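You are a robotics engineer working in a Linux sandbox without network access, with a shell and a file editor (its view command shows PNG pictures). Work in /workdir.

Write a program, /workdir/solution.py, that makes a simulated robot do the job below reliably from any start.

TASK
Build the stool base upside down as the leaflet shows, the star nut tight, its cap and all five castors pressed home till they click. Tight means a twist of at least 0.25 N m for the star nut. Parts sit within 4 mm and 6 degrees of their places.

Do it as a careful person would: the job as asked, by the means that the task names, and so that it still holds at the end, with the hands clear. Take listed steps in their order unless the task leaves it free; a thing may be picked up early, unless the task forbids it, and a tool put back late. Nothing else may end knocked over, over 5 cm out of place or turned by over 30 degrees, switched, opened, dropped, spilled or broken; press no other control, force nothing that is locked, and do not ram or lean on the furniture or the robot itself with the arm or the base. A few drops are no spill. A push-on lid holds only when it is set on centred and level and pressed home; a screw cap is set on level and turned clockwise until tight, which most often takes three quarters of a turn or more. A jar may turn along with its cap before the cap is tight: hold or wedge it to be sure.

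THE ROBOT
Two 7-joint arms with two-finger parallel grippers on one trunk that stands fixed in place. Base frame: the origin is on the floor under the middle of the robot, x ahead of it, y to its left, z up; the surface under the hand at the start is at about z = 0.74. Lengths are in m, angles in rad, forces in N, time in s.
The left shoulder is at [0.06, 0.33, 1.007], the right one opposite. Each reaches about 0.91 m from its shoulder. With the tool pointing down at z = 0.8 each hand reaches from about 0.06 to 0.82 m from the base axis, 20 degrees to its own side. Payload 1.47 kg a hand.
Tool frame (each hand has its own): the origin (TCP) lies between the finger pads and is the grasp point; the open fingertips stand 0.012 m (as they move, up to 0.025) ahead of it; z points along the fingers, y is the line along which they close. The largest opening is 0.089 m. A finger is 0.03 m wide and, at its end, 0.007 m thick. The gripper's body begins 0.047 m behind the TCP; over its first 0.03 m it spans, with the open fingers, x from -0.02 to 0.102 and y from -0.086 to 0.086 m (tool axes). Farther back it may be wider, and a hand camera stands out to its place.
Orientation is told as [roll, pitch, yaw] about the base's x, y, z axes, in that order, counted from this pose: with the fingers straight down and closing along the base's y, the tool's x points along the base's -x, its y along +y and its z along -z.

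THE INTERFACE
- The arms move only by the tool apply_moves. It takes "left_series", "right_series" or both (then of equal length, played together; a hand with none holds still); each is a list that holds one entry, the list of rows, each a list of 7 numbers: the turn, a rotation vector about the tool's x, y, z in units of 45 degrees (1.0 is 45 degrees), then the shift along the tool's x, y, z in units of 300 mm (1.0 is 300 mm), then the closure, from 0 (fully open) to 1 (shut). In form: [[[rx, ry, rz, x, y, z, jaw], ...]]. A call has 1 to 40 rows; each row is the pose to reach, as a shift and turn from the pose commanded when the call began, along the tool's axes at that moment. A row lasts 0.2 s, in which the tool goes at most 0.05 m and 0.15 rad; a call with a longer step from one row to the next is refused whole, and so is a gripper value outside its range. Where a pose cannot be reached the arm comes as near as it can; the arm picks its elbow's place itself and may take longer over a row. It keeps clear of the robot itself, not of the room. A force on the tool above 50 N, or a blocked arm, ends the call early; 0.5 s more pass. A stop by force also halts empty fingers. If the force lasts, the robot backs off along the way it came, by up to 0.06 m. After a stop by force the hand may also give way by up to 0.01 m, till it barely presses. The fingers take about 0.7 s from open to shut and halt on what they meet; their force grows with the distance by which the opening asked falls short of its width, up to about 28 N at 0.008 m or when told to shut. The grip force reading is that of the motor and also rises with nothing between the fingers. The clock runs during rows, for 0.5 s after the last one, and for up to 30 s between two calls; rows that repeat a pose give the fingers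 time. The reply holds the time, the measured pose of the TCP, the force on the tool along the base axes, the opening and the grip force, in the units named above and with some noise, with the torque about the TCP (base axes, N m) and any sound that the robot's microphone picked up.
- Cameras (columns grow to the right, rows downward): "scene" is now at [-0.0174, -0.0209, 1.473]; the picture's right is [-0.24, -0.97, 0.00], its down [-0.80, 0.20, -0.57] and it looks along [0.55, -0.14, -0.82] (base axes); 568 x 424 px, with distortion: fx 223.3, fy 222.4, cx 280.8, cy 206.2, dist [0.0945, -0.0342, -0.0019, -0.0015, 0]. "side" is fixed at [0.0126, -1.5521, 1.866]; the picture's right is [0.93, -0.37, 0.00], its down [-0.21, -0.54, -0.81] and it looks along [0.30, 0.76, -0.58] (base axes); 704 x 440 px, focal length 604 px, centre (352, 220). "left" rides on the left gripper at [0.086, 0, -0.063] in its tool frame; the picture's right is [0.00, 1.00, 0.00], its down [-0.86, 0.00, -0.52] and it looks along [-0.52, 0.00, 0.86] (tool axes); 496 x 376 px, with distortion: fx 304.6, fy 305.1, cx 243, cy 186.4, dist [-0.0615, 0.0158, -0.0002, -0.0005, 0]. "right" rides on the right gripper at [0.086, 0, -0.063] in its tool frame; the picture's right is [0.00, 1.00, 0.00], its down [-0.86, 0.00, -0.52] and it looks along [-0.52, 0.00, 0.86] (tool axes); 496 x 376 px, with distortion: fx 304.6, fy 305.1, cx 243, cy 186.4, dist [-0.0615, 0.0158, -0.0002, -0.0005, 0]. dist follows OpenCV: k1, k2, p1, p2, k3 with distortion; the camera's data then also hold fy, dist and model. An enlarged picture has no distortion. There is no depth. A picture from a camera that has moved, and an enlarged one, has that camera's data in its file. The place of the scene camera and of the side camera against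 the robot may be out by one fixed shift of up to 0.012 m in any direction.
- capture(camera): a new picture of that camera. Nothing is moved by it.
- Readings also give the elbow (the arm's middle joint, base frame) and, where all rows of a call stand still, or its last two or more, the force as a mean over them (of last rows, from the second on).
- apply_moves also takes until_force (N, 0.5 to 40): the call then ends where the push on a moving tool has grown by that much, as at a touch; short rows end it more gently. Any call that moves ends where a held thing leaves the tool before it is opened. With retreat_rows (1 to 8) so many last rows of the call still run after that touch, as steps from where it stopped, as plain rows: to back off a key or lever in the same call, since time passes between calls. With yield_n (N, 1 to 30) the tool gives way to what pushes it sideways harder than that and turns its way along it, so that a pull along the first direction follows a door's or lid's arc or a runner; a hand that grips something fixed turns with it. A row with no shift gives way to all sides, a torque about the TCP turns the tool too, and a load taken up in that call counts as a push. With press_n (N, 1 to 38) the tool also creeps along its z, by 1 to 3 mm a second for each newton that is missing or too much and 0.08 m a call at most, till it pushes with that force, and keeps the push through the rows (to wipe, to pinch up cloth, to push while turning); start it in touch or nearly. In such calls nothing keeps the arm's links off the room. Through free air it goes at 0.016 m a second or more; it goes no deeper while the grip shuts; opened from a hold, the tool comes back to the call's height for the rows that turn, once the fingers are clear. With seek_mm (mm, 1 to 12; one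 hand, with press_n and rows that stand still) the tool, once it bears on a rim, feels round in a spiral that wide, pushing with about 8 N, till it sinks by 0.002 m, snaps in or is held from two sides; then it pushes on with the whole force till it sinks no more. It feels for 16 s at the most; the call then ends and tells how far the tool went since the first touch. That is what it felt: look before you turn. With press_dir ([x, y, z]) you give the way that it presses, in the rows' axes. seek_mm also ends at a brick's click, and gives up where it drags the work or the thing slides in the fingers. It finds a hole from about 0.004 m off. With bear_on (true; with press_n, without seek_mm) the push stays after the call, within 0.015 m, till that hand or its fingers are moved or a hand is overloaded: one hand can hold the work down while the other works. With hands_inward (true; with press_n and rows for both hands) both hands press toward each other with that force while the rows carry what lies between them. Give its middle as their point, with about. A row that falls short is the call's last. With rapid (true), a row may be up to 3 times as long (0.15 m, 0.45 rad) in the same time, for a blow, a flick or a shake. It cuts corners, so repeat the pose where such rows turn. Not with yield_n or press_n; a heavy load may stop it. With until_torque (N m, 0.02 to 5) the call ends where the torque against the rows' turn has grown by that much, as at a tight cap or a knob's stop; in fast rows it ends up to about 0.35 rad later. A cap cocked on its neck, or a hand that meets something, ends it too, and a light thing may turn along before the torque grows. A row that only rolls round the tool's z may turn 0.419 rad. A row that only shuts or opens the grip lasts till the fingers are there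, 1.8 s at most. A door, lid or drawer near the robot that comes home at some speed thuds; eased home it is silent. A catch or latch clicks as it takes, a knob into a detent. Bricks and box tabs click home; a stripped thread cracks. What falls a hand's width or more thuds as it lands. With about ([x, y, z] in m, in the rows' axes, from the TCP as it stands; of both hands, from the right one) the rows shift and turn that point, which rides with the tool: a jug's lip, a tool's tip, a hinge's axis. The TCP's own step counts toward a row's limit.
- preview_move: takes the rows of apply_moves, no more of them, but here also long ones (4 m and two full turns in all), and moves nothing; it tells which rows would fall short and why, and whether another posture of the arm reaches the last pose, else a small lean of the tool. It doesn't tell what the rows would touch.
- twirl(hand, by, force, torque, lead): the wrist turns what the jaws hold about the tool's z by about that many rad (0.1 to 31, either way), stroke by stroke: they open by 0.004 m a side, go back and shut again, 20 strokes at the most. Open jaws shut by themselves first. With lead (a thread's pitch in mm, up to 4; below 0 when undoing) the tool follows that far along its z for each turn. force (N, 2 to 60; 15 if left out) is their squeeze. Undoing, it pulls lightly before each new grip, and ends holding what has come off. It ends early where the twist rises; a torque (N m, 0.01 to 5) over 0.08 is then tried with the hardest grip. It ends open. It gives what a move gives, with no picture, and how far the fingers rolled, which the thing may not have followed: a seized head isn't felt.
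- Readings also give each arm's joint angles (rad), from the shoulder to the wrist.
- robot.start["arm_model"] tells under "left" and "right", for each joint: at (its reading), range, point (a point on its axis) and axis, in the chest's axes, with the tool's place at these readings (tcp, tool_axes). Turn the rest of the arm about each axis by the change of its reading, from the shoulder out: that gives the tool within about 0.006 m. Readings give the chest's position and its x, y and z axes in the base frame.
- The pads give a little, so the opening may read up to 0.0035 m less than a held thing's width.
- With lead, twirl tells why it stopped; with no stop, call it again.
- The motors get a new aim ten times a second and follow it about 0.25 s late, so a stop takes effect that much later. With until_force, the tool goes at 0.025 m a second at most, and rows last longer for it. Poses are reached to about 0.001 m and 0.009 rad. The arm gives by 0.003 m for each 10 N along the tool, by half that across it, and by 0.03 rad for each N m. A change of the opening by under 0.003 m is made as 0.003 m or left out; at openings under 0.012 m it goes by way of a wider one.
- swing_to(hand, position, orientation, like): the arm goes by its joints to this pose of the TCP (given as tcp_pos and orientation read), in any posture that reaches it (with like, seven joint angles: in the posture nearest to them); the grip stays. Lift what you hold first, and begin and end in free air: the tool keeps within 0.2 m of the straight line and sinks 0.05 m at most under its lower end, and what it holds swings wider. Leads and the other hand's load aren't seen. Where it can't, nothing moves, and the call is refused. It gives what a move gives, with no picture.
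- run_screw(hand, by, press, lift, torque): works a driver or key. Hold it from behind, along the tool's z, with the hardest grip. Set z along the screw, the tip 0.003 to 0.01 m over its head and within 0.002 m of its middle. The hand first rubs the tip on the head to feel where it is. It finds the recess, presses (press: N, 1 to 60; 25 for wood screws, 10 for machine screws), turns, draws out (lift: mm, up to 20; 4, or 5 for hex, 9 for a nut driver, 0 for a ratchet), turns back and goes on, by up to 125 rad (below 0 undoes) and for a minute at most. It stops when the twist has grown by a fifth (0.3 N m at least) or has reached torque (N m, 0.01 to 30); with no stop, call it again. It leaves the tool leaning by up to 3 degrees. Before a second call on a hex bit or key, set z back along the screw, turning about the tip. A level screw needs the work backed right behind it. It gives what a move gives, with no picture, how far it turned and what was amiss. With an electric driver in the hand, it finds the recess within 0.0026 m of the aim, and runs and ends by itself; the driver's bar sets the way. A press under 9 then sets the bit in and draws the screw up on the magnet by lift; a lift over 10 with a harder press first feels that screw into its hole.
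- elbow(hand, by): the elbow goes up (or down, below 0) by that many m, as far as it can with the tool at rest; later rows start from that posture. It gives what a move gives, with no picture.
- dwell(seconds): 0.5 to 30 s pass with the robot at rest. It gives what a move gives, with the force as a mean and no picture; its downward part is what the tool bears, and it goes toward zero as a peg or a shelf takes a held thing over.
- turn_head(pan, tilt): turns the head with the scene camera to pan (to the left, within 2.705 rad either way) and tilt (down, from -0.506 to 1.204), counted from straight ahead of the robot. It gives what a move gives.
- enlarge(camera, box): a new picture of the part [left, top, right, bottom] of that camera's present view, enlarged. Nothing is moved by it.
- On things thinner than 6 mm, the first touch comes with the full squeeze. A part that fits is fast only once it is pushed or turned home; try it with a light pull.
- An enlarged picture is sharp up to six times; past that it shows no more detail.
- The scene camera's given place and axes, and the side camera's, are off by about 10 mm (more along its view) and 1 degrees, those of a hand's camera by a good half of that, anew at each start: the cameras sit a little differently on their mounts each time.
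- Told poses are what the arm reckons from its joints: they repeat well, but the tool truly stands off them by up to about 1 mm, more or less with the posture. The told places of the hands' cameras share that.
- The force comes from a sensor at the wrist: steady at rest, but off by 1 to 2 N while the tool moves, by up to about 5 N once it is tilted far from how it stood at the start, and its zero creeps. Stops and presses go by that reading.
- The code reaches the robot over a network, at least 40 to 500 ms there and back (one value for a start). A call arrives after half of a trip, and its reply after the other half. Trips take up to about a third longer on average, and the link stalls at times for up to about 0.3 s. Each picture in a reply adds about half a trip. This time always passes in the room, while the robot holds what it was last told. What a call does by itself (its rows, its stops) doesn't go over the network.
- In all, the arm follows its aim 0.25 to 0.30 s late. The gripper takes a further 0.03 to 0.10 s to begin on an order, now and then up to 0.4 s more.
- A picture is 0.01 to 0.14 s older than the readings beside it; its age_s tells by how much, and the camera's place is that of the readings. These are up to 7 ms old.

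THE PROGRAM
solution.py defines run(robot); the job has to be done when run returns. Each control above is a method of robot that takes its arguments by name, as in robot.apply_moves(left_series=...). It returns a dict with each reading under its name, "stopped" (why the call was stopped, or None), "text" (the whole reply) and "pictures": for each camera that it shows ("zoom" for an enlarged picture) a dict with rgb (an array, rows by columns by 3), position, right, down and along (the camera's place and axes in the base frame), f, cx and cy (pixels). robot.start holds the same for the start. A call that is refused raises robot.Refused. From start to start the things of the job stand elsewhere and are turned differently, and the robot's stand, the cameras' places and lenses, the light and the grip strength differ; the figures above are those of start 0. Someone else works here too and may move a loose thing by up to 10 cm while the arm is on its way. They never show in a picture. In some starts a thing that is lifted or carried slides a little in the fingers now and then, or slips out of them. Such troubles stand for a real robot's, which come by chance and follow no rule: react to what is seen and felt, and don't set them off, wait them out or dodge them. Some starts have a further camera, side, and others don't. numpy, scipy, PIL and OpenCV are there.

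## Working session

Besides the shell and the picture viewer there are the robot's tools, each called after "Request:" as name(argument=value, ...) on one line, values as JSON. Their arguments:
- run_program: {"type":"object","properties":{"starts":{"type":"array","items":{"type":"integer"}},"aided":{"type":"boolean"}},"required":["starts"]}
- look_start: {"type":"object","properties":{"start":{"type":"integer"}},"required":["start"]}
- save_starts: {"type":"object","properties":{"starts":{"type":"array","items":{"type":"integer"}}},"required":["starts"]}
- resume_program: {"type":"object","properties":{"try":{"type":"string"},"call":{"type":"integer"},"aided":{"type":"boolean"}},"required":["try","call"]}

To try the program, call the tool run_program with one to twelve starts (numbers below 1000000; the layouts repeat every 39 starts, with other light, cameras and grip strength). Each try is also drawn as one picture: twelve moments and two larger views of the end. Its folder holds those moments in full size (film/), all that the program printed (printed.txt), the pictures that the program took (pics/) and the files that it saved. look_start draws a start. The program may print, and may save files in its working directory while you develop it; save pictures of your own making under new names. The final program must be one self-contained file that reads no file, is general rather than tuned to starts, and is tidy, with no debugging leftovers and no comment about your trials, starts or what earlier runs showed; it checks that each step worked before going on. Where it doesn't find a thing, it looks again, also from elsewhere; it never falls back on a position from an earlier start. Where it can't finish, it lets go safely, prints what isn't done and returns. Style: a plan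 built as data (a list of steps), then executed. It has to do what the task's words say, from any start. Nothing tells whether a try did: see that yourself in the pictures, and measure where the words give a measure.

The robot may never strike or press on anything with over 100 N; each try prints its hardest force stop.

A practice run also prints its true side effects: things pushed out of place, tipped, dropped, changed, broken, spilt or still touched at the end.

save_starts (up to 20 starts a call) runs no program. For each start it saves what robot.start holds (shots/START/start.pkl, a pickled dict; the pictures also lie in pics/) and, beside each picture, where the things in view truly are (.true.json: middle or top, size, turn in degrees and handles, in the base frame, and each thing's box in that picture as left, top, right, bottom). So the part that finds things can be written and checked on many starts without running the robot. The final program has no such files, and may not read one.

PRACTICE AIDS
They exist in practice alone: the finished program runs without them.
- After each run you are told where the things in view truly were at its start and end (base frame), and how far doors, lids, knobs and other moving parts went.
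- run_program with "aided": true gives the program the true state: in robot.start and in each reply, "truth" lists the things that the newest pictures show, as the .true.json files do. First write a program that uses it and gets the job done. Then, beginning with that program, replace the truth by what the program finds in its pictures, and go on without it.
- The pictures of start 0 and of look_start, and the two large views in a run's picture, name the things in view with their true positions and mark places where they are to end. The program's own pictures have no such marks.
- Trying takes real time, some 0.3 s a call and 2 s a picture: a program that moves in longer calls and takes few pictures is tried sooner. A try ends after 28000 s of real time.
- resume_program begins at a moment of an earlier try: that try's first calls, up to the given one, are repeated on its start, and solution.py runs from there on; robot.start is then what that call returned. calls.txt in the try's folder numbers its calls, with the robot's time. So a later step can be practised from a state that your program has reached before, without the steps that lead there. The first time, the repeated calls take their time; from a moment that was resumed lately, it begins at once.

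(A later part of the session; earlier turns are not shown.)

Request:
run_program(starts=[424,425,427,428,431,432,434,437,440,443,446,449])

```text
start 424: the program ran to its end; ended at 1608 s after 627 calls; force stops 0; side effects: none; picture: runs/037_start424/film.png
truly, at the start (base frame, m): base hub middle [0.476, 0.039, 0.778], turned 95.0 degrees; base leg middle [0.392, 0.292, 0.759], turned -99.0 degrees; base leg middle [0.475, 0.369, 0.759], turned 88.0 degrees; base leg middle [0.531, 0.374, 0.759], turned 90.0 degrees; base leg middle [0.593, 0.183, 0.759], turned -150.0 degrees; base leg middle [0.639, 0.363, 0.759], turned -72.0 degrees; clamp plate middle [0.695, -0.259, 0.747], turned -173.0 degrees; hub washer middle [0.752, 0.22, 0.759], turned -93.0 degrees; star nut middle [0.783, 0.458, 0.747], turned 55.0 degrees; thread cap middle [0.75, 0.034, 0.746], turned 71.0 degrees; grey castor middle [0.604, -0.101, 0.764], turned 91.0 degrees; grey castor middle [0.48, -0.099, 0.764], turned 91.0 degrees; grey castor middle [0.626, 0.074, 0.764], turned -77.0 degrees; grey castor middle [0.466, -0.189, 0.764], turned 15.0 degrees; grey castor middle [0.563, -0.188, 0.764], turned 69.0 degrees; castor block middle [0.496, -0.325, 0.754], turned -90.0 degrees
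truly, at the end (base frame, m): base hub middle [0.562, 0.062, 0.778], turned -168.0 degrees; base leg middle [0.442, 0.035, 0.759], turned -167.0 degrees; base leg middle [0.669, 0.013, 0.759], turned -24.0 degrees; base leg middle [0.547, -0.058, 0.759], turned -96.0 degrees; base leg middle [0.498, 0.165, 0.759], turned 120.0 degrees; base leg middle [0.638, 0.151, 0.759], turned 48.0 degrees; clamp plate middle [0.559, 0.061, 0.785], turned 117.0 degrees; hub washer middle [0.559, 0.061, 0.792], turned -106.0 degrees; star nut middle [0.559, 0.061, 0.801], turned 179.0 degrees; thread cap middle [0.559, 0.061, 0.815], turned 178.0 degrees; grey castor middle [0.722, -0.014, 0.789], turned 167.0 degrees; grey castor middle [0.384, 0.016, 0.789], turned -12.0 degrees; grey castor middle [0.703, 0.204, 0.789], turned -13.0 degrees; grey castor middle [0.45, 0.218, 0.789], turned -131.0 degrees; grey castor middle [0.534, -0.147, 0.789], turned -112.0 degrees; castor block middle [0.496, -0.325, 0.754], turned -90.0 degrees
all steps are done

start 425: the program ran to its end; ended at 1344 s after 626 calls; force stops 0; side effects: none; picture: runs/037_start425/film.png
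truly, at the start (base frame, m): base hub middle [0.644, -0.102, 0.778], turned 84.0 degrees; base leg middle [0.347, 0.073, 0.759], turned 65.0 degrees; base leg middle [0.397, 0.354, 0.759], turned -68.0 degrees; base leg middle [0.487, 0.403, 0.759], turned 92.0 degrees; base leg middle [0.56, 0.476, 0.759], turned 95.0 degrees; base leg middle [0.546, 0.129, 0.759], turned -33.0 degrees; clamp plate middle [0.676, -0.352, 0.747], turned 69.0 degrees; hub washer middle [0.673, 0.324, 0.759], turned -89.0 degrees; star nut middle [0.635, 0.456, 0.752], turned 138.0 degrees; thread cap middle [0.774, 0.324, 0.746], turned 132.0 degrees; grey castor middle [0.466, -0.474, 0.764], turned 122.0 degrees; grey castor middle [0.353, -0.495, 0.764], turned -84.0 degrees; grey castor middle [0.48, -0.016, 0.764], turned 64.0 degrees; grey castor middle [0.426, -0.206, 0.764], turned 21.0 degrees; grey castor middle [0.332, -0.154, 0.764], turned -171.0 degrees; castor block middle [0.446, -0.325, 0.754], turned -90.0 degrees
truly, at the end (base frame, m): base hub middle [0.519, -0.011, 0.778], turned 43.0 degrees; base leg middle [0.47, 0.1, 0.759], turned 115.0 degrees; base leg middle [0.608, 0.073, 0.759], turned 43.0 degrees; base leg middle [0.498, -0.127, 0.759], turned -101.0 degrees; base leg middle [0.625, -0.067, 0.759], turned -29.0 degrees; base leg middle [0.402, -0.024, 0.759], turned -173.0 degrees; clamp plate middle [0.52, -0.009, 0.785], turned 153.0 degrees; hub washer middle [0.52, -0.009, 0.792], turned -101.0 degrees; star nut middle [0.52, -0.009, 0.801], turned 113.0 degrees; thread cap middle [0.52, -0.009, 0.815], turned -85.0 degrees; grey castor middle [0.48, -0.185, 0.789], turned 103.0 degrees; grey castor middle [0.665, 0.14, 0.789], turned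 83.0 degrees; grey castor middle [0.313, -0.039, 0.789], turned -157.0 degrees; grey castor middle [0.676, -0.11, 0.789], turned -157.0 degrees; grey castor middle [0.432, 0.154, 0.789], turned -117.0 degrees; castor block middle [0.446, -0.326, 0.754], turned -90.0 degrees
all steps are done

start 427: the program ran to its end; ended at 1905 s after 779 calls; force stops 0; side effects: none; picture: runs/037_start427/film.png
truly, at the start (base frame, m): base hub middle [0.432, -0.07, 0.778], turned -48.0 degrees; base leg middle [0.355, 0.302, 0.759], turned 83.0 degrees; base leg middle [0.419, 0.352, 0.759], turned 89.0 degrees; base leg middle [0.531, 0.064, 0.759], turned 174.0 degrees; base leg middle [0.54, 0.249, 0.759], turned 159.0 degrees; base leg middle [0.405, 0.144, 0.759], turned -165.0 degrees; clamp plate middle [0.752, -0.342, 0.747], turned -94.0 degrees; hub washer middle [0.71, 0.297, 0.759], turned -86.0 degrees; star nut middle [0.699, 0.043, 0.747], turned -33.0 degrees; thread cap middle [0.563, 0.331, 0.746], turned -26.0 degrees; grey castor middle [0.533, -0.471, 0.764], turned 159.0 degrees; grey castor middle [0.508, -0.204, 0.764], turned 61.0 degrees; grey castor middle [0.58, -0.101, 0.764], turned -107.0 degrees; grey castor middle [0.653, -0.216, 0.764], turned -162.0 degrees; grey castor middle [0.699, -0.069, 0.764], turned 38.0 degrees; castor block middle [0.446, -0.325, 0.754], turned -90.0 degrees
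truly, at the end (base frame, m): base hub middle [0.499, -0.033, 0.778], turned -142.0 degrees; base leg middle [0.617, -0.029, 0.759], turned 3.0 degrees; base leg middle [0.538, -0.147, 0.759], turned -70.0 degrees; base leg middle [0.403, -0.108, 0.759], turned -142.0 degrees; base leg middle [0.53, 0.081, 0.759], turned 74.0 degrees; base leg middle [0.397, 0.032, 0.759], turned 146.0 degrees; clamp plate middle [0.497, -0.034, 0.785], turned -33.0 degrees; hub washer middle [0.497, -0.034, 0.792], turned -3.0 degrees; star nut middle [0.497, -0.034, 0.801], turned -92.0 degrees; thread cap middle [0.497, -0.034, 0.815], turned 0.0 degrees; grey castor middle [0.338, 0.058, 0.789], turned -77.0 degrees; grey castor middle [0.565, 0.16, 0.789], turned 25.0 degrees; grey castor middle [0.556, -0.231, 0.789], turned -118.0 degrees; grey castor middle [0.347, -0.17, 0.789], turned -78.0 degrees; grey castor middle [0.706, -0.019, 0.789], turned 25.0 degrees; castor block middle [0.446, -0.325, 0.754], turned -90.0 degrees
press the five castors home: the castor slipped out of the fingers
press the five castors home: the castor is no longer where it was
press the five castors home: the castor is not where it was seen
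all steps are done

start 428: the program ran to its end; ended at 1923 s after 823 calls; force stops 0; side effects: none; picture: runs/037_start428/film.png
truly, at the start (base frame, m): base hub middle [0.719, 0.151, 0.778], turned -141.0 degrees; base leg middle [0.48, 0.5, 0.759], turned -178.0 degrees; base leg middle [0.457, 0.207, 0.759], turned -65.0 degrees; base leg middle [0.546, 0.243, 0.759], turned -90.0 degrees; base leg middle [0.595, 0.352, 0.759], turned 89.0 degrees; base leg middle [0.655, 0.448, 0.759], turned -90.0 degrees; clamp plate middle [0.762, -0.281, 0.747], turned -2.0 degrees; hub washer middle [0.755, 0.285, 0.759], turned -80.0 degrees; star nut middle [0.576, 0.101, 0.747], turned 13.0 degrees; thread cap middle [0.712, 0.542, 0.746], turned 110.0 degrees; grey castor middle [0.677, -0.389, 0.764], turned 74.0 degrees; grey castor middle [0.758, -0.125, 0.764], turned 7.0 degrees; grey castor middle [0.56, -0.011, 0.764], turned -177.0 degrees; grey castor middle [0.416, -0.12, 0.764], turned 97.0 degrees; grey castor middle [0.607, -0.171, 0.764], turned -39.0 degrees; castor block middle [0.496, -0.325, 0.754], turned -90.0 degrees
truly, at the end (base frame, m): base hub middle [0.54, 0.006, 0.778], turned -77.0 degrees; base leg middle [0.66, -0.005, 0.759], turned -4.0 degrees; base leg middle [0.437, -0.057, 0.759], turned -150.0 degrees; base leg middle [0.451, 0.083, 0.759], turned 138.0 degrees; base leg middle [0.589, 0.113, 0.759], turned 66.0 degrees; base leg middle [0.569, -0.113, 0.759], turned -76.0 degrees; clamp plate middle [0.541, 0.004, 0.785], turned 13.0 degrees; hub washer middle [0.54, 0.004, 0.792], turned -143.0 degrees; star nut middle [0.54, 0.004, 0.801], turned 42.0 degrees; thread cap middle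 [0.54, 0.004, 0.815], turned 11.0 degrees; grey castor middle [0.623, 0.197, 0.789], turned 76.0 degrees; grey castor middle [0.578, -0.199, 0.789], turned -124.0 degrees; grey castor middle [0.38, 0.129, 0.789], turned -164.0 degrees; grey castor middle [0.364, -0.109, 0.789], turned -121.0 degrees; grey castor middle [0.744, 0.003, 0.789], turned 56.0 degrees; castor block middle [0.496, -0.325, 0.754], turned -90.0 degrees
drop the five legs into the hub: the leg slipped out of the fingers
drop the five legs into the hub: the leg slipped out of the fingers
drop the five legs into the hub: the leg is not where it was seen
press the five castors home: the castor slipped out of the fingers
all steps are done

start 431: the program ran to its end; ended at 1579 s after 631 calls; force stops 0; side effects: none; picture: runs/037_start431/film.png
truly, at the start (base frame, m): base hub middle [0.6, 0.016, 0.778], turned 113.0 degrees; base leg middle [0.335, 0.31, 0.759], turned 89.0 degrees; base leg middle [0.416, 0.451, 0.759], turned 107.0 degrees; base leg middle [0.461, 0.307, 0.759], turned 5.0 degrees; base leg middle [0.476, 0.21, 0.759], turned -158.0 degrees; base leg middle [0.782, 0.482, 0.759], turned 178.0 degrees; clamp plate middle [0.693, -0.369, 0.747], turned -43.0 degrees; hub washer middle [0.667, 0.254, 0.759], turned -78.0 degrees; star nut middle [0.674, 0.406, 0.752], turned 55.0 degrees; thread cap middle [0.799, 0.326, 0.746], turned -86.0 degrees; grey castor middle [0.371, -0.03, 0.764], turned -49.0 degrees; grey castor middle [0.478, -0.537, 0.764], turned -48.0 degrees; grey castor middle [0.385, -0.218, 0.764], turned 45.0 degrees; grey castor middle [0.653, -0.196, 0.764], turned -67.0 degrees; grey castor middle [0.498, -0.15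, 0.764], turned 14.0 degrees; castor block middle [0.446, -0.375, 0.754], turned -90.0 degrees
truly, at the end (base frame, m): base hub middle [0.5, -0.002, 0.778], turned 8.0 degrees; base leg middle [0.396, 0.055, 0.759], turned 152.0 degrees; base leg middle [0.555, -0.109, 0.759], turned -64.0 degrees; base leg middle [0.62, 0.016, 0.759], turned 9.0 degrees; base leg middle [0.523, 0.117, 0.759], turned 80.0 degrees; base leg middle [0.415, -0.085, 0.759], turned -136.0 degrees; clamp plate middle [0.502, -0.001, 0.785], turned 67.0 degrees; hub washer middle [0.501, -0.001, 0.792], turned -91.0 degrees; star nut middle [0.502, -0.001, 0.801], turned -173.0 degrees; thread cap middle [0.502, -0.001, 0.815], turned 161.0 degrees; grey castor middle [0.681, 0.036, 0.789], turned 148.0 degrees; grey castor middle [0.542, 0.205, 0.789], turned 68.0 degrees; grey castor middle [0.604, -0.179, 0.789], turned -11.0 degrees; grey castor middle [0.335, 0.075, 0.789], turned -71.0 degrees; grey castor middle [0.366, -0.152, 0.789], turned -72.0 degrees; castor block middle [0.446, -0.375, 0.754], turned -90.0 degrees
drop the five legs into the hub: the leg is no longer where it was
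all steps are done

start 432: the program ran to its end; ended at 1880 s after 827 calls; force stops 0; side effects: none; picture: runs/037_start432/film.png
truly, at the start (base frame, m): base hub middle [0.527, 0.017, 0.778], turned -76.0 degrees; base leg middle [0.372, 0.35, 0.759], turned -93.0 degrees; base leg middle [0.448, 0.158, 0.759], turned -176.0 degrees; base leg middle [0.426, 0.385, 0.759], turned 88.0 degrees; base leg middle [0.849, 0.425, 0.759], turned 84.0 degrees; base leg middle [0.612, 0.403, 0.759], turned 110.0 degrees; clamp plate middle [0.729, -0.33, 0.747], turned 82.0 degrees; hub washer middle [0.707, 0.236, 0.759], turned -102.0 degrees; star nut middle [0.626, 0.181, 0.747], turned -103.0 degrees; thread cap middle [0.702, 0.479, 0.746], turned 116.0 degrees; grey castor middle [0.602, -0.165, 0.764], turned -84.0 degrees; grey castor middle [0.43, -0.46, 0.764], turned 30.0 degrees; grey castor middle [0.66, 0.056, 0.764], turned 157.0 degrees; grey castor middle [0.418, -0.102, 0.764], turned 91.0 degrees; grey castor middle [0.658, -0.468, 0.764], turned -38.0 degrees; peg board middle [0.72, 0.299, 0.752], turned -102.0 degrees
truly, at the end (base frame, m): base hub middle [0.552, -0.067, 0.778], turned -59.0 degrees; base leg middle [0.671, -0.042, 0.759], turned 13.0 degrees; base leg middle [0.566, 0.05, 0.759], turned 84.0 degrees; base leg middle [0.475, -0.16, 0.759], turned -131.0 degrees; base leg middle [0.616, -0.172, 0.759], turned -58.0 degrees; base leg middle [0.444, -0.021, 0.759], turned 156.0 degrees; clamp plate middle [0.554, -0.069, 0.785], turned -165.0 degrees; hub washer middle [0.554, -0.07, 0.792], turned 95.0 degrees; star nut middle [0.554, -0.069, 0.801], turned 26.0 degrees; thread cap middle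 [0.554, -0.069, 0.815], turned 90.0 degrees; grey castor middle [0.671, -0.238, 0.789], turned -8.0 degrees; grey castor middle [0.583, 0.137, 0.789], turned 53.0 degrees; grey castor middle [0.362, 0.0, 0.789], turned -147.0 degrees; grey castor middle [0.432, -0.231, 0.789], turned -68.0 degrees; grey castor middle [0.752, -0.012, 0.789], turned 57.0 degrees; castor block middle [0.496, -0.325, 0.754], turned -90.0 degrees
drop the five legs into the hub: the leg slipped out of the fingers
drop the five legs into the hub: the fingers did not close on the leg
press the five castors home: the castor is no longer where it was
press the five castors home: the castor slipped out of the fingers
all steps are done

start 434: the program ran to its end; ended at 1872 s after 754 calls; force stops 0; side effects: none; picture: runs/037_start434/film.png
truly, at the start (base frame, m): base hub middle [0.604, 0.048, 0.778], turned -166.0 degrees; base leg middle [0.371, 0.406, 0.759], turned 87.0 degrees; base leg middle [0.441, 0.38, 0.759], turned -86.0 degrees; base leg middle [0.598, 0.162, 0.759], turned -4.0 degrees; base leg middle [0.516, 0.401, 0.759], turned 99.0 degrees; base leg middle [0.604, 0.304, 0.759], turned 77.0 degrees; clamp plate middle [0.618, -0.373, 0.747], turned 176.0 degrees; hub washer middle [0.684, 0.29, 0.759], turned -90.0 degrees; star nut middle [0.793, 0.44, 0.747], turned 29.0 degrees; grey castor middle [0.595, -0.094, 0.764], turned -28.0 degrees; grey castor middle [0.483, -0.49, 0.764], turned 172.0 degrees; grey castor middle [0.431, -0.036, 0.764], turned -114.0 degrees; grey castor middle [0.544, -0.202, 0.764], turned 5.0 degrees; grey castor middle [0.346, -0.387, 0.78], turned 15.0 degrees; castor block middle [0.438, -0.329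, 0.754], turned -90.0 degrees; peg board middle [0.684, 0.355, 0.752], turned -90.0 degrees
truly, at the end (base frame, m): base hub middle [0.478, 0.049, 0.778], turned 0.0 degrees; base leg middle [0.383, -0.021, 0.759], turned -144.0 degrees; base leg middle [0.517, -0.065, 0.759], turned -72.0 degrees; base leg middle [0.384, 0.121, 0.759], turned 143.0 degrees; base leg middle [0.6, 0.049, 0.759], turned 0.0 degrees; base leg middle [0.518, 0.163, 0.759], turned 71.0 degrees; clamp plate middle [0.48, 0.049, 0.785], turned 95.0 degrees; hub washer middle [0.48, 0.049, 0.792], turned 125.0 degrees; star nut middle [0.48, 0.049, 0.801], turned -171.0 degrees; thread cap middle [0.48, 0.049, 0.815], turned 109.0 degrees; grey castor middle [0.545, 0.25, 0.789], turned 77.0 degrees; grey castor middle [0.327, 0.15, 0.789], turned -80.0 degrees; grey castor middle [0.324, -0.08, 0.789], turned -81.0 degrees; grey castor middle [0.554, -0.142, 0.789], turned -20.0 degrees; grey castor middle [0.69, 0.048, 0.789], turned 0.0 degrees; castor block middle [0.438, -0.329, 0.754], turned -90.0 degrees
set the hub where the base has room: the castor is no longer where it was
all steps are done

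start 437: the program ran to its end; ended at 1494 s after 609 calls; force stops 0; side effects: none; picture: runs/037_start437/film.png
truly, at the start (base frame, m): base hub middle [0.559, 0.015, 0.778], turned -113.0 degrees; base leg middle [0.391, 0.383, 0.759], turned 93.0 degrees; base leg middle [0.471, 0.421, 0.759], turned 81.0 degrees; base leg middle [0.586, 0.477, 0.759], turned 94.0 degrees; base leg middle [0.687, 0.169, 0.759], turned -99.0 degrees; base leg middle [0.51, 0.162, 0.759], turned 0.0 degrees; clamp plate middle [0.684, -0.413, 0.747], turned -173.0 degrees; hub washer middle [0.754, 0.371, 0.759], turned -85.0 degrees; star nut middle [0.665, 0.333, 0.747], turned 176.0 degrees; thread cap middle [0.758, 0.131, 0.746], turned -139.0 degrees; grey castor middle [0.488, -0.448, 0.764], turned -155.0 degrees; grey castor middle [0.688, -0.132, 0.764], turned 65.0 degrees; grey castor middle [0.405, -0.097, 0.764], turned 89.0 degrees; grey castor middle [0.731, 0.004, 0.764], turned 78.0 degrees; grey castor middle [0.759, -0.124, 0.764], turned -175.0 degrees; castor block middle [0.496, -0.275, 0.754], turned -90.0 degrees
truly, at the end (base frame, m): base hub middle [0.528, 0.051, 0.778], turned 1.0 degrees; base leg middle [0.566, 0.166, 0.759], turned 73.0 degrees; base leg middle [0.65, 0.052, 0.759], turned 1.0 degrees; base leg middle [0.568, -0.063, 0.759], turned -72.0 degrees; base leg middle [0.433, 0.121, 0.759], turned 144.0 degrees; base leg middle [0.435, -0.021, 0.759], turned -143.0 degrees; clamp plate middle [0.53, 0.051, 0.785], turned -93.0 degrees; hub washer middle [0.53, 0.051, 0.792], turned 94.0 degrees; star nut middle [0.53, 0.051, 0.801], turned 74.0 degrees; thread cap middle [0.53, 0.051, 0.815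], turned -77.0 degrees; grey castor middle [0.58, -0.144, 0.789], turned -139.0 degrees; grey castor middle [0.71, 0.053, 0.789], turned -179.0 degrees; grey castor middle [0.39, -0.071, 0.789], turned -19.0 degrees; grey castor middle [0.357, 0.159, 0.789], turned -159.0 degrees; grey castor middle [0.581, 0.224, 0.789], turned -119.0 degrees
all steps are done

start 440: the program ran to its end; ended at 1515 s after 657 calls; force stops 0; side effects: none; picture: runs/037_start440/film.png
truly, at the start (base frame, m): base hub middle [0.498, -0.02, 0.778], turned -78.0 degrees; base leg middle [0.339, 0.343, 0.759], turned -100.0 degrees; base leg middle [0.421, 0.161, 0.759], turned 167.0 degrees; base leg middle [0.448, 0.386, 0.759], turned 112.0 degrees; base leg middle [0.581, 0.409, 0.759], turned 76.0 degrees; base leg middle [0.63, 0.173, 0.759], turned -35.0 degrees; clamp plate middle [0.701, -0.298, 0.747], turned 73.0 degrees; hub washer middle [0.684, 0.29, 0.759], turned -90.0 degrees; star nut middle [0.783, 0.307, 0.747], turned -76.0 degrees; thread cap middle [0.844, 0.292, 0.746], turned 82.0 degrees; grey castor middle [0.364, -0.067, 0.764], turned 6.0 degrees; grey castor middle [0.514, -0.42, 0.779], turned 83.0 degrees; grey castor middle [0.371, -0.185, 0.764], turned -6.0 degrees; grey castor middle [0.661, -0.438, 0.764], turned -46.0 degrees; grey castor middle [0.632, -0.086, 0.764], turned -116.0 degrees; castor block middle [0.432, -0.345, 0.754], turned -92.0 degrees
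truly, at the end (base frame, m): base hub middle [0.498, -0.021, 0.778], turned -79.0 degrees; base leg middle [0.52, -0.141, 0.759], turned -79.0 degrees; base leg middle [0.41, 0.058, 0.759], turned 137.0 degrees; base leg middle [0.393, -0.081, 0.759], turned -151.0 degrees; base leg middle [0.617, -0.038, 0.759], turned -7.0 degrees; base leg middle [0.55, 0.085, 0.759], turned 64.0 degrees; clamp plate middle [0.498, -0.023, 0.785], turned -154.0 degrees; hub washer middle [0.498, -0.023, 0.792], turned 103.0 degrees; star nut middle [0.498, -0.023, 0.801], turned 128.0 degrees; thread cap middle [0.498, -0.023, 0.815], turned 145.0 degrees; grey castor middle [0.361, 0.095, 0.789], turned -68.0 degrees; grey castor middle [0.678, -0.056, 0.789], turned -147.0 degrees; grey castor middle [0.545, -0.226, 0.789], turned -47.0 degrees; grey castor middle [0.328, -0.133, 0.789], turned -87.0 degrees; grey castor middle [0.587, 0.168, 0.789], turned 72.0 degrees; castor block middle [0.431, -0.344, 0.754], turned -92.0 degrees
all steps are done

start 443: the program ran to its end; ended at 1288 s after 625 calls; force stops 0; side effects: none; picture: runs/037_start443/film.png
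truly, at the start (base frame, m): base hub middle [0.518, -0.244, 0.778], turned 0.0 degrees; base leg middle [0.466, 0.324, 0.759], turned 87.0 degrees; base leg middle [0.548, 0.145, 0.759], turned 95.0 degrees; base leg middle [0.665, -0.137, 0.759], turned -174.0 degrees; base leg middle [0.646, 0.225, 0.759], turned 63.0 degrees; base leg middle [0.713, 0.015, 0.759], turned 148.0 degrees; clamp plate middle [0.767, -0.276, 0.747], turned -85.0 degrees; hub washer middle [0.777, 0.129, 0.759], turned -83.0 degrees; star nut middle [0.752, 0.406, 0.747], turned 70.0 degrees; grey castor middle [0.646, -0.261, 0.764], turned 145.0 degrees; grey castor middle [0.635, -0.373, 0.764], turned -137.0 degrees; grey castor middle [0.746, -0.431, 0.764], turned -110.0 degrees; grey castor middle [0.756, -0.533, 0.764], turned -88.0 degrees; grey castor middle [0.738, -0.632, 0.764], turned 64.0 degrees; peg board middle [0.77, 0.194, 0.752], turned -83.0 degrees; castor block middle [0.546, -0.475, 0.754], turned -90.0 degrees
truly, at the end (base frame, m): base hub middle [0.584, -0.012, 0.778], turned 143.0 degrees; base leg middle [0.702, -0.012, 0.759], turned 0.0 degrees; base leg middle [0.617, -0.125, 0.759], turned -73.0 degrees; base leg middle [0.486, 0.062, 0.759], turned 143.0 degrees; base leg middle [0.621, 0.103, 0.759], turned 71.0 degrees; base leg middle [0.485, -0.08, 0.759], turned -144.0 degrees; clamp plate middle [0.582, -0.01, 0.785], turned -115.0 degrees; hub washer middle [0.582, -0.01, 0.792], turned -114.0 degrees; star nut middle [0.582, -0.01, 0.801], turned -36.0 degrees; thread cap middle [0.582, -0.01, 0.815], turned 18.0 degrees; grey castor middle [0.424, -0.14, 0.789], turned -89.0 degrees; grey castor middle [0.781, 0.003, 0.789],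 turned 74.0 degrees; grey castor middle [0.626, -0.205, 0.789], turned -148.0 degrees; grey castor middle [0.644, 0.19, 0.789], turned 92.0 degrees; grey castor middle [0.439, 0.115, 0.789], turned 32.0 degrees; castor block middle [0.546, -0.475, 0.754], turned -90.0 degrees
press the five castors home: the castor is no longer where it was
all steps are done

start 446: the program ran to its end; ended at 1513 s after 681 calls; force stops 0; side effects: none; picture: runs/037_start446/film.png
truly, at the start (base frame, m): base hub middle [0.671, -0.13, 0.778], turned -12.0 degrees; base leg middle [0.34, 0.311, 0.759], turned 96.0 degrees; base leg middle [0.391, 0.079, 0.759], turned -98.0 degrees; base leg middle [0.465, 0.309, 0.759], turned 88.0 degrees; base leg middle [0.563, 0.085, 0.759], turned -77.0 degrees; base leg middle [0.791, 0.25, 0.759], turned -99.0 degrees; clamp plate middle [0.667, -0.373, 0.747], turned -34.0 degrees; hub washer middle [0.652, 0.153, 0.759], turned -97.0 degrees; star nut middle [0.604, 0.365, 0.747], turned 170.0 degrees; thread cap middle [0.685, 0.368, 0.746], turned -26.0 degrees; grey castor middle [0.364, -0.225, 0.764], turned -103.0 degrees; grey castor middle [0.45, -0.199, 0.764], turned -178.0 degrees; grey castor middle [0.487, -0.548, 0.764], turned 24.0 degrees; grey castor middle [0.346, -0.067, 0.764], turned -2.0 degrees; grey castor middle [0.46, -0.079, 0.764], turned -166.0 degrees; castor block middle [0.446, -0.375, 0.754], turned -90.0 degrees
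truly, at the end (base frame, m): base hub middle [0.492, -0.045, 0.778], turned 75.0 degrees; base leg middle [0.538, -0.154, 0.759], turned -68.0 degrees; base leg middle [0.392, 0.022, 0.759], turned 147.0 degrees; base leg middle [0.613, -0.034, 0.759], turned 4.0 degrees; base leg middle [0.523, 0.073, 0.759], turned 75.0 degrees; base leg middle [0.4, -0.119, 0.759], turned -140.0 degrees; clamp plate middle [0.494, -0.042, 0.785], turned -72.0 degrees; hub washer middle [0.493, -0.043, 0.792], turned -92.0 degrees; star nut middle [0.493, -0.042, 0.801], turned 137.0 degrees; thread cap middle [0.493, -0.042, 0.815], turned -41.0 degrees; grey castor middle [0.341, -0.182, 0.789], turned -96.0 degrees; grey castor middle [0.342, 0.054, 0.789], turned -36.0 degrees; grey castor middle [0.699, -0.018, 0.789], turned 45.0 degrees; grey castor middle [0.582, -0.227, 0.789], turned -16.0 degrees; grey castor middle [0.531, 0.135, 0.789], turned -136.0 degrees; castor block middle [0.446, -0.375, 0.754], turned -90.0 degrees
drop the five legs into the hub: the leg slipped out of the fingers
all steps are done

start 449: the program ran to its end; ended at 1665 s after 677 calls; force stops 0; side effects: none; picture: runs/037_start449/film.png
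truly, at the start (base frame, m): base hub middle [0.394, -0.106, 0.778], turned -60.0 degrees; base leg middle [0.391, 0.086, 0.759], turned 86.0 degrees; base leg middle [0.381, 0.287, 0.759], turned 87.0 degrees; base leg middle [0.499, 0.275, 0.759], turned 99.0 degrees; base leg middle [0.647, -0.059, 0.759], turned 69.0 degrees; base leg middle [0.567, 0.284, 0.759], turned 88.0 degrees; clamp plate middle [0.774, -0.387, 0.747], turned -62.0 degrees; hub washer middle [0.742, 0.237, 0.759], turned -118.0 degrees; star nut middle [0.556, 0.062, 0.747], turned -75.0 degrees; thread cap middle [0.529, 0.13, 0.746], turned 124.0 degrees; grey castor middle [0.323, -0.267, 0.764], turned -113.0 degrees; grey castor middle [0.496, -0.541, 0.764], turned 102.0 degrees; grey castor middle [0.533, -0.091, 0.764], turned 92.0 degrees; grey castor middle [0.374, -0.557, 0.764], turned 38.0 degrees; grey castor middle [0.493, -0.243, 0.764], turned -149.0 degrees; castor block middle [0.43, -0.368, 0.754], turned -96.0 degrees
truly, at the end (base frame, m): base hub middle [0.511, -0.048, 0.778], turned -112.0 degrees; base leg middle [0.481, 0.066, 0.759], turned 104.0 degrees; base leg middle [0.602, -0.127, 0.759], turned -40.0 degrees; base leg middle [0.612, 0.013, 0.759], turned 32.0 degrees; base leg middle [0.466, -0.162, 0.759], turned -112.0 degrees; base leg middle [0.391, -0.044, 0.759], turned 176.0 degrees; clamp plate middle [0.51, -0.05, 0.785], turned -151.0 degrees; hub washer middle [0.51, -0.051, 0.792], turned 152.0 degrees; star nut middle [0.51, -0.051, 0.801], turned 46.0 degrees; thread cap middle [0.51, -0.051, 0.815], turned 36.0 degrees; grey castor middle [0.681, 0.067, 0.789], turned 71.0 degrees; grey castor middle [0.329, -0.046, 0.789],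 turned -28.0 degrees; grey castor middle [0.458, 0.124, 0.789], turned -109.0 degrees; grey castor middle [0.676, -0.172, 0.789], turned 10.0 degrees; grey castor middle [0.444, -0.246, 0.789], turned -68.0 degrees; castor block middle [0.43, -0.368, 0.754], turned -96.0 degrees
drop the five legs into the hub: the leg is no longer where it was
lay the clamp plate over the stud: the plate slipped out of the fingers
all steps are done
```

View /workdir/runs/037_start432/film.png

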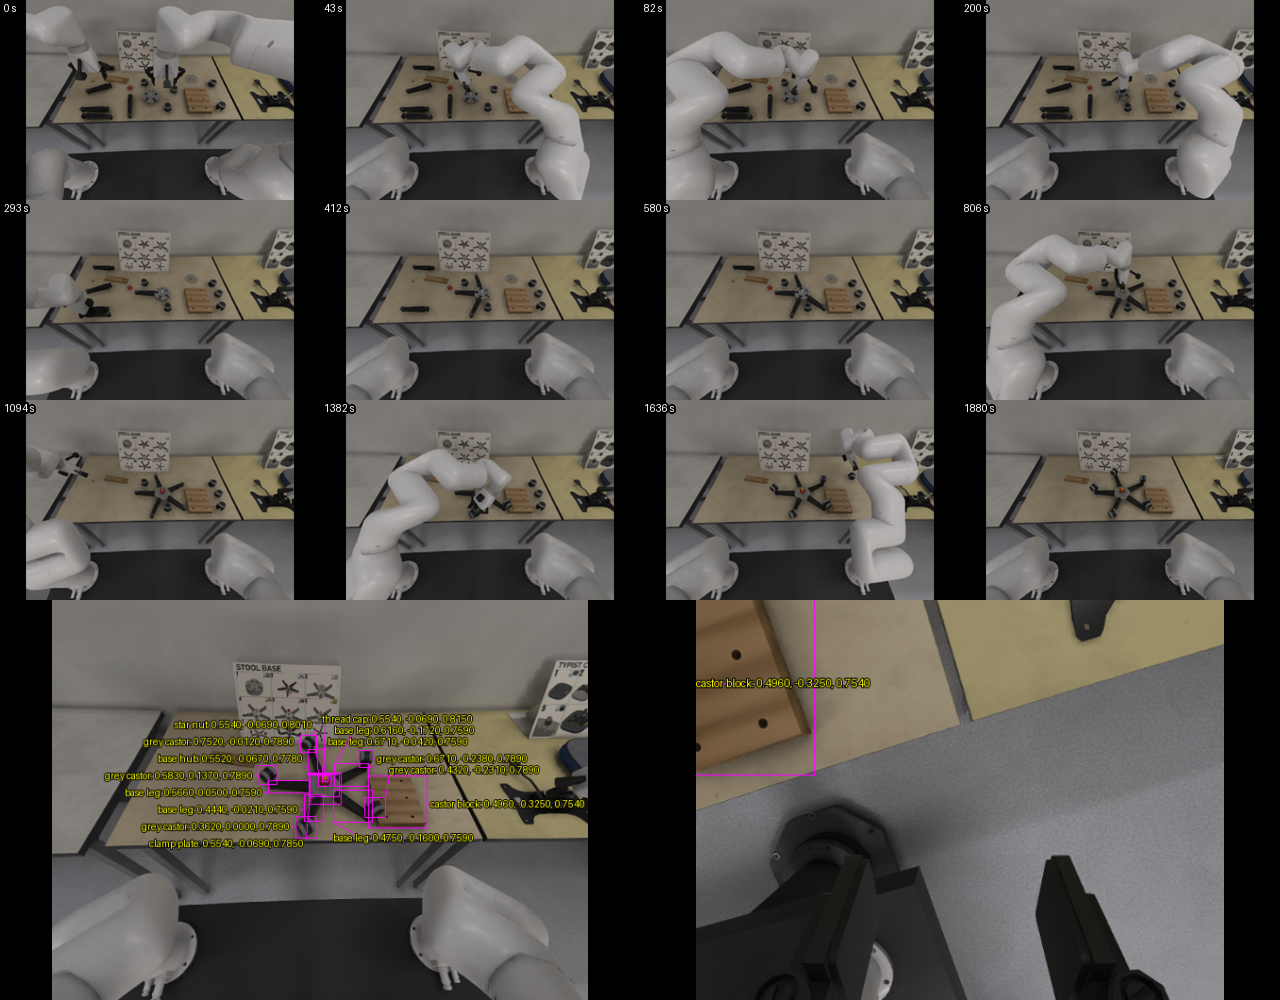

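View /workdir/runs/037_start449/film.png

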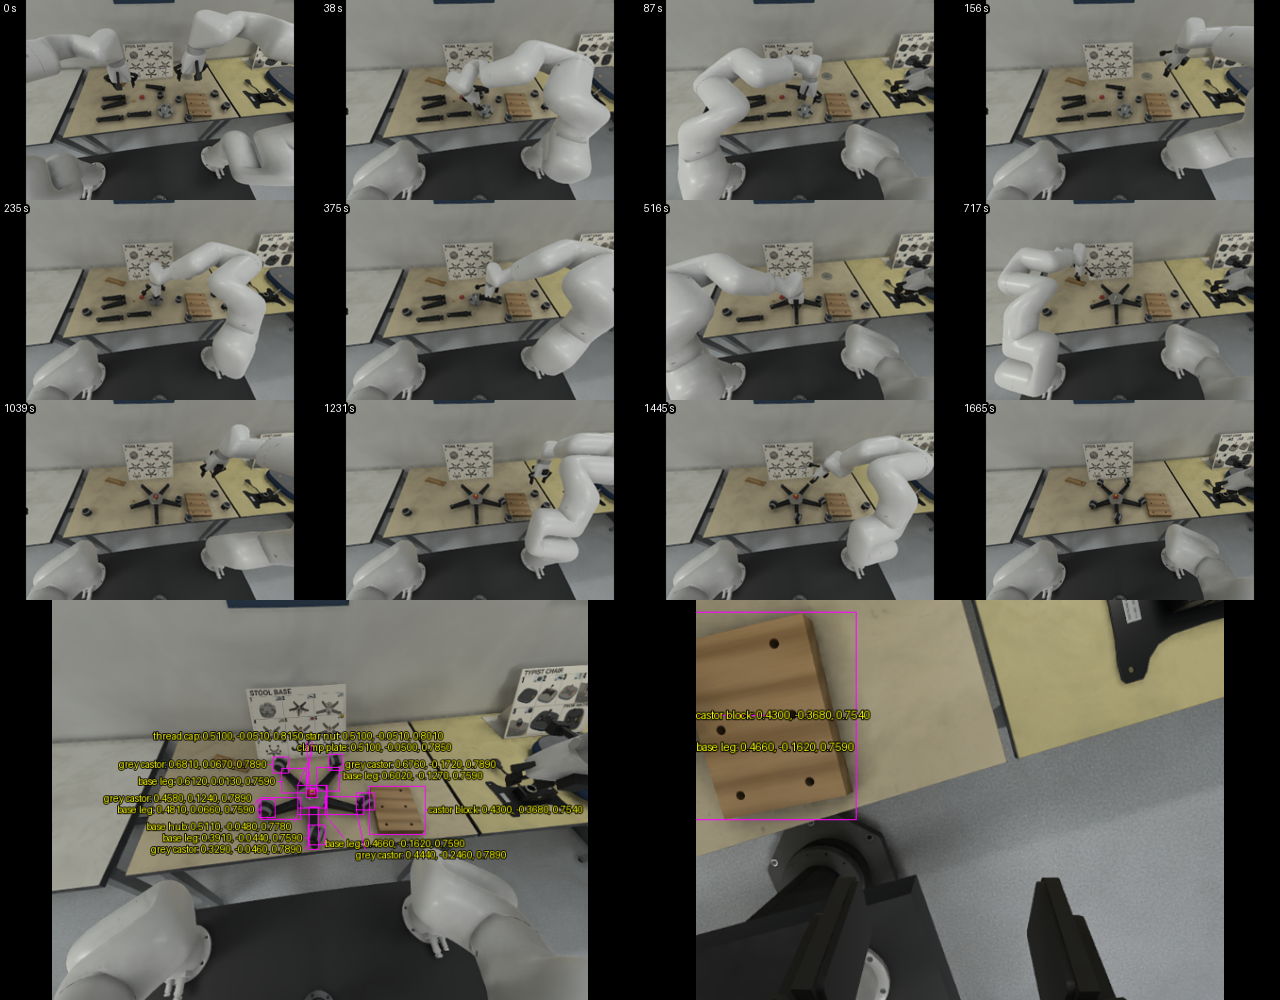

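```bash
cd /workdir; diff solution.py dev/final_c.py && echo same; grep -nE "open\(|imwrite|imread|pickle|truth|np\.save|np\.load|time\.sleep|import os|start [0-9]|trial|debug" solution.py; echo ---; grep -n "print(" solution.py; echo ---; ls runs/037_start432; echo ---; for s in 424 425 427 428 431 432 434 437 440 443 446 449; do echo "== $s: $(grep -c . runs/037_start$s/calls.txt) calls"; done; head -5 runs/037_start432/calls.txt; grep -n -i twirl runs/037_start432/calls.txt
```

```text
same
1581:def step_into_open(bench, arms, thing):
2052:        start, whole = thing.middle, step_into_open(self.bench, self.arms, thing)
---
668:def footprint(bodies, grow=0.0):
685:        under = footprint([(shape, pose)])
794:            over = skin[room_in(footprint([lower.body]))[cells(skin)] > 4 * MM]
871:        allowed = self.inside(0.004) & ~footprint([thing.body for thing in mirages if thing.kind is kind])
874:            allowed &= footprint([thing.body for thing in self.assembly()], 0.02)
1534:        if (room_in(~footprint([thing.body]))[cells(carry(pose, points[:count]))] < rooms[:count] - 5 * MM).any():
1559:        spares = room_in(~footprint([thing.body]))[index] - rooms
1587:    room, on_top = room_in(~footprint(bench.bodies(thing)))[index], room_in(bench.top)[index].min(-1)
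1599:    taken = footprint(bench.bodies(thing))
1601:        taken |= footprint(finished_base(site), 0.012) | (length(GRID - site[:2, 3]) < 0.15)
1803:        propped = (footprint([(kind.shape, pose)], 0.015) & footprint(others)).any()
2069:        around = footprint([thing.body], distance)
2071:                      if other.free and other is not thing and (footprint([other.body]) & around).any()]
2072:        return any(self.set_aside(other, lambda pose: not (footprint([(other.kind.shape, pose)]) & around).any())
2163:        grounds = [footprint([thing.body], 0.006) for thing in loose]
2444:            print(f"{step.title}: {trouble}")
2461:            print(f"withdrawing: {trouble}")
2471:        print("not done: " + "; ".join(left) if left else "all steps are done")
---
calls.txt
film
film.png
pics
printed.txt
solution.py
---
== 424: 626 calls
== 425: 615 calls
== 427: 778 calls
== 428: 820 calls
== 431: 631 calls
== 432: 826 calls
== 434: 752 calls
== 437: 609 calls
== 440: 657 calls
== 443: 624 calls
== 446: 681 calls
== 449: 676 calls
1 2.2 s swing_to
2 4.4 s swing_to
3 9.4 s swing_to
4 9.6 s enlarge
5 11.7 s swing_to
428:428 964.5 s twirl
434:434 1036.3 s twirl
440:440 1067.8 s twirl
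```

```bash
cd /workdir; cat > /tmp/chk.py <<'E'
import numpy as np
D={
424:((.559,.061),-168,[(.442,.035,-167),(.669,.013,-24),(.547,-.058,-96),(.498,.165,120),(.638,.151,48)]),
425:((.52,-.009),43,[(.47,.1,115),(.608,.073,43),(.498,-.127,-101),(.625,-.067,-29),(.402,-.024,-173)]),
427:((.497,-.034),-142,[(.617,-.029,3),(.538,-.147,-70),(.403,-.108,-142),(.53,.081,74),(.397,.032,146)]),
428:((.54,.004),-77,[(.66,-.005,-4),(.437,-.057,-150),(.451,.083,138),(.589,.113,66),(.569,-.113,-76)]),
431:((.502,-.001),8,[(.396,.055,152),(.555,-.109,-64),(.62,.016,9),(.523,.117,80),(.415,-.085,-136)]),
432:((.554,-.069),-59,[(.671,-.042,13),(.566,.05,84),(.475,-.16,-131),(.616,-.172,-58),(.444,-.021,156)]),
434:((.48,.049),0,[(.383,-.021,-144),(.517,-.065,-72),(.384,.121,143),(.6,.049,0),(.518,.163,71)]),
437:((.53,.051),1,[(.566,.166,73),(.65,.052,1),(.568,-.063,-72),(.433,.121,144),(.435,-.021,-143)]),
440:((.498,-.023),-79,[(.52,-.141,-79),(.41,.058,137),(.393,-.081,-151),(.617,-.038,-7),(.55,.085,64)]),
443:((.582,-.01),143,[(.702,-.012,0),(.617,-.125,-73),(.486,.062,143),(.621,.103,71),(.485,-.08,-144)]),
446:((.493,-.042),75,[(.538,-.154,-68),(.392,.022,147),(.613,-.034,4),(.523,.073,75),(.4,-.119,-140)]),
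449:((.51,-.051),-112,[(.481,.066,104),(.602,-.127,-40),(.612,.013,32),(.466,-.162,-112),(.391,-.044,176)]),
}
for s,(c,h,L) in D.items():
    e=[];a=[]
    for x,y,t in L:
        k=h+72*round((t-h)/72); a.append(abs(t-k))
        e.append(1000*np.hypot(x-c[0]-.12*np.cos(np.radians(k)),y-c[1]-.12*np.sin(np.radians(k))))
    print(s,"worst leg: %.1f mm, %d deg"%(max(e),max(a)))
E
python3 /tmp/chk.py; grep -n -iE "click|torque|twirl" solution.py; sed -n 2405,2471p solution.py
```

```text
424 worst leg: 1.5 mm, 1 deg
425 worst leg: 1.2 mm, 0 deg
427 worst leg: 1.2 mm, 1 deg
428 worst leg: 2.6 mm, 1 deg
431 worst leg: 0.9 mm, 1 deg
432 worst leg: 1.6 mm, 1 deg
434 worst leg: 1.8 mm, 1 deg
437 worst leg: 1.7 mm, 1 deg
440 worst leg: 1.5 mm, 1 deg
443 worst leg: 1.7 mm, 1 deg
446 worst leg: 2.0 mm, 1 deg
449 worst leg: 1.5 mm, 0 deg
636:    clicked: bool = False       # it was heard to click, or has had the firmest push
637:    home: bool = False          # it is all the way down, tight or clicked
1165:    def clicked(self):
1166:        return "click" in self.sounds or "snap" in self.sounds
2119:PUSHES = (18, 28, 38)       # N, tried in turn till a part clicks
2260:            if arm.clicked or self.lower(arm, place):
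2284:                if not arm.clicked and self.height_over(thing, place) > -3 * MM:
2287:        thing.clicked = arm.clicked
2297:        fast = thing.clicked if thing.name in PUSH_FITS else thing.name != "nut"
2314:                if not arm.clicked:
2321:        self.under_way, thing.place, thing.clicked = (thing, place), None, True
2363:            reply = turner.call("twirl", hand=turner.name, by=float(angle), force=15, torque=NUT_TWIST, lead=NUT_PITCH)
2368:            if "torque asked" in (reply["stopped"] or ""):
    return lambda job: sum(thing.home for thing in job.bench.fitted(name)) == KINDS[name].count


def fit_one(name):
    return lambda job: job.fit_part(name)


PLAN = [
    Step("find the parts", Job.get_bearings, lambda job: job.calibrated),
    Step("take off what lies on other parts", Job.unstack, lambda job: not job.bench.riders()),
    Step("set the hub where the base has room", Job.make_room, lambda job: bool(job.bench.fitted("hub"))),
    Step("drop the five legs into the hub", fit_one("leg"), all_home("leg")),
    Step("lay the clamp plate over the stud", fit_one("plate"), all_home("plate")),
    Step("lay the washer on the plate", fit_one("washer"), all_home("washer")),
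    Step("set the star nut on the stud", fit_one("nut"), lambda job: bool(job.bench.fitted("nut"))),
    Step("screw the star nut tight", Job.tighten, all_home("nut")),
    Step("press the cap home", fit_one("cap"), all_home("cap")),
    Step("press the five castors home", fit_one("castor"), all_home("castor")),
]
SETBACKS = (Trouble, ValueError, IndexError, cv2.error)     # the last three come of pictures that show too little
MOST_TROUBLES = 7       # in a row
MOST_TIME = 4500        # s


def execute(job):
    """Works through the plan, and takes up again a step that failed."""
    troubles, shaken = 0, False
    while troubles <= MOST_TROUBLES and job.readings["t"] < MOST_TIME:
        step = next((step for step in PLAN if not step.done(job)), None)
        if step is None:
            break
        try:
            if shaken:
                job.recover()
                shaken = False
            else:
                step.action(job)
                troubles = 0
        except SETBACKS as trouble:
            print(f"{step.title}: {trouble}")
            troubles, shaken = troubles + 1, True


def withdraw(job):
    """Leaves both hands empty and clear of the work; a load that finds no place is let down where it is."""
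    for attempt in range(4):
        try:
            for arm in job.arms:
                if arm.load and attempt > 1:
                    arm.move(lifted(arm.pose, job.bench.level - arm.pose[2, 3]), 0.01, until_force=4)
                    job.release(arm)
            job.free_hands()
            for arm in job.arms:
                job.park(arm)
            return
        except SETBACKS as trouble:
            print(f"withdrawing: {trouble}")


def run(robot):
    job = Job(robot)
    try:
        execute(job)
    finally:
        withdraw(job)
        left = [step.title for step in PLAN if not step.done(job)]
        print("not done: " + "; ".join(left) if left else "all steps are done")
```

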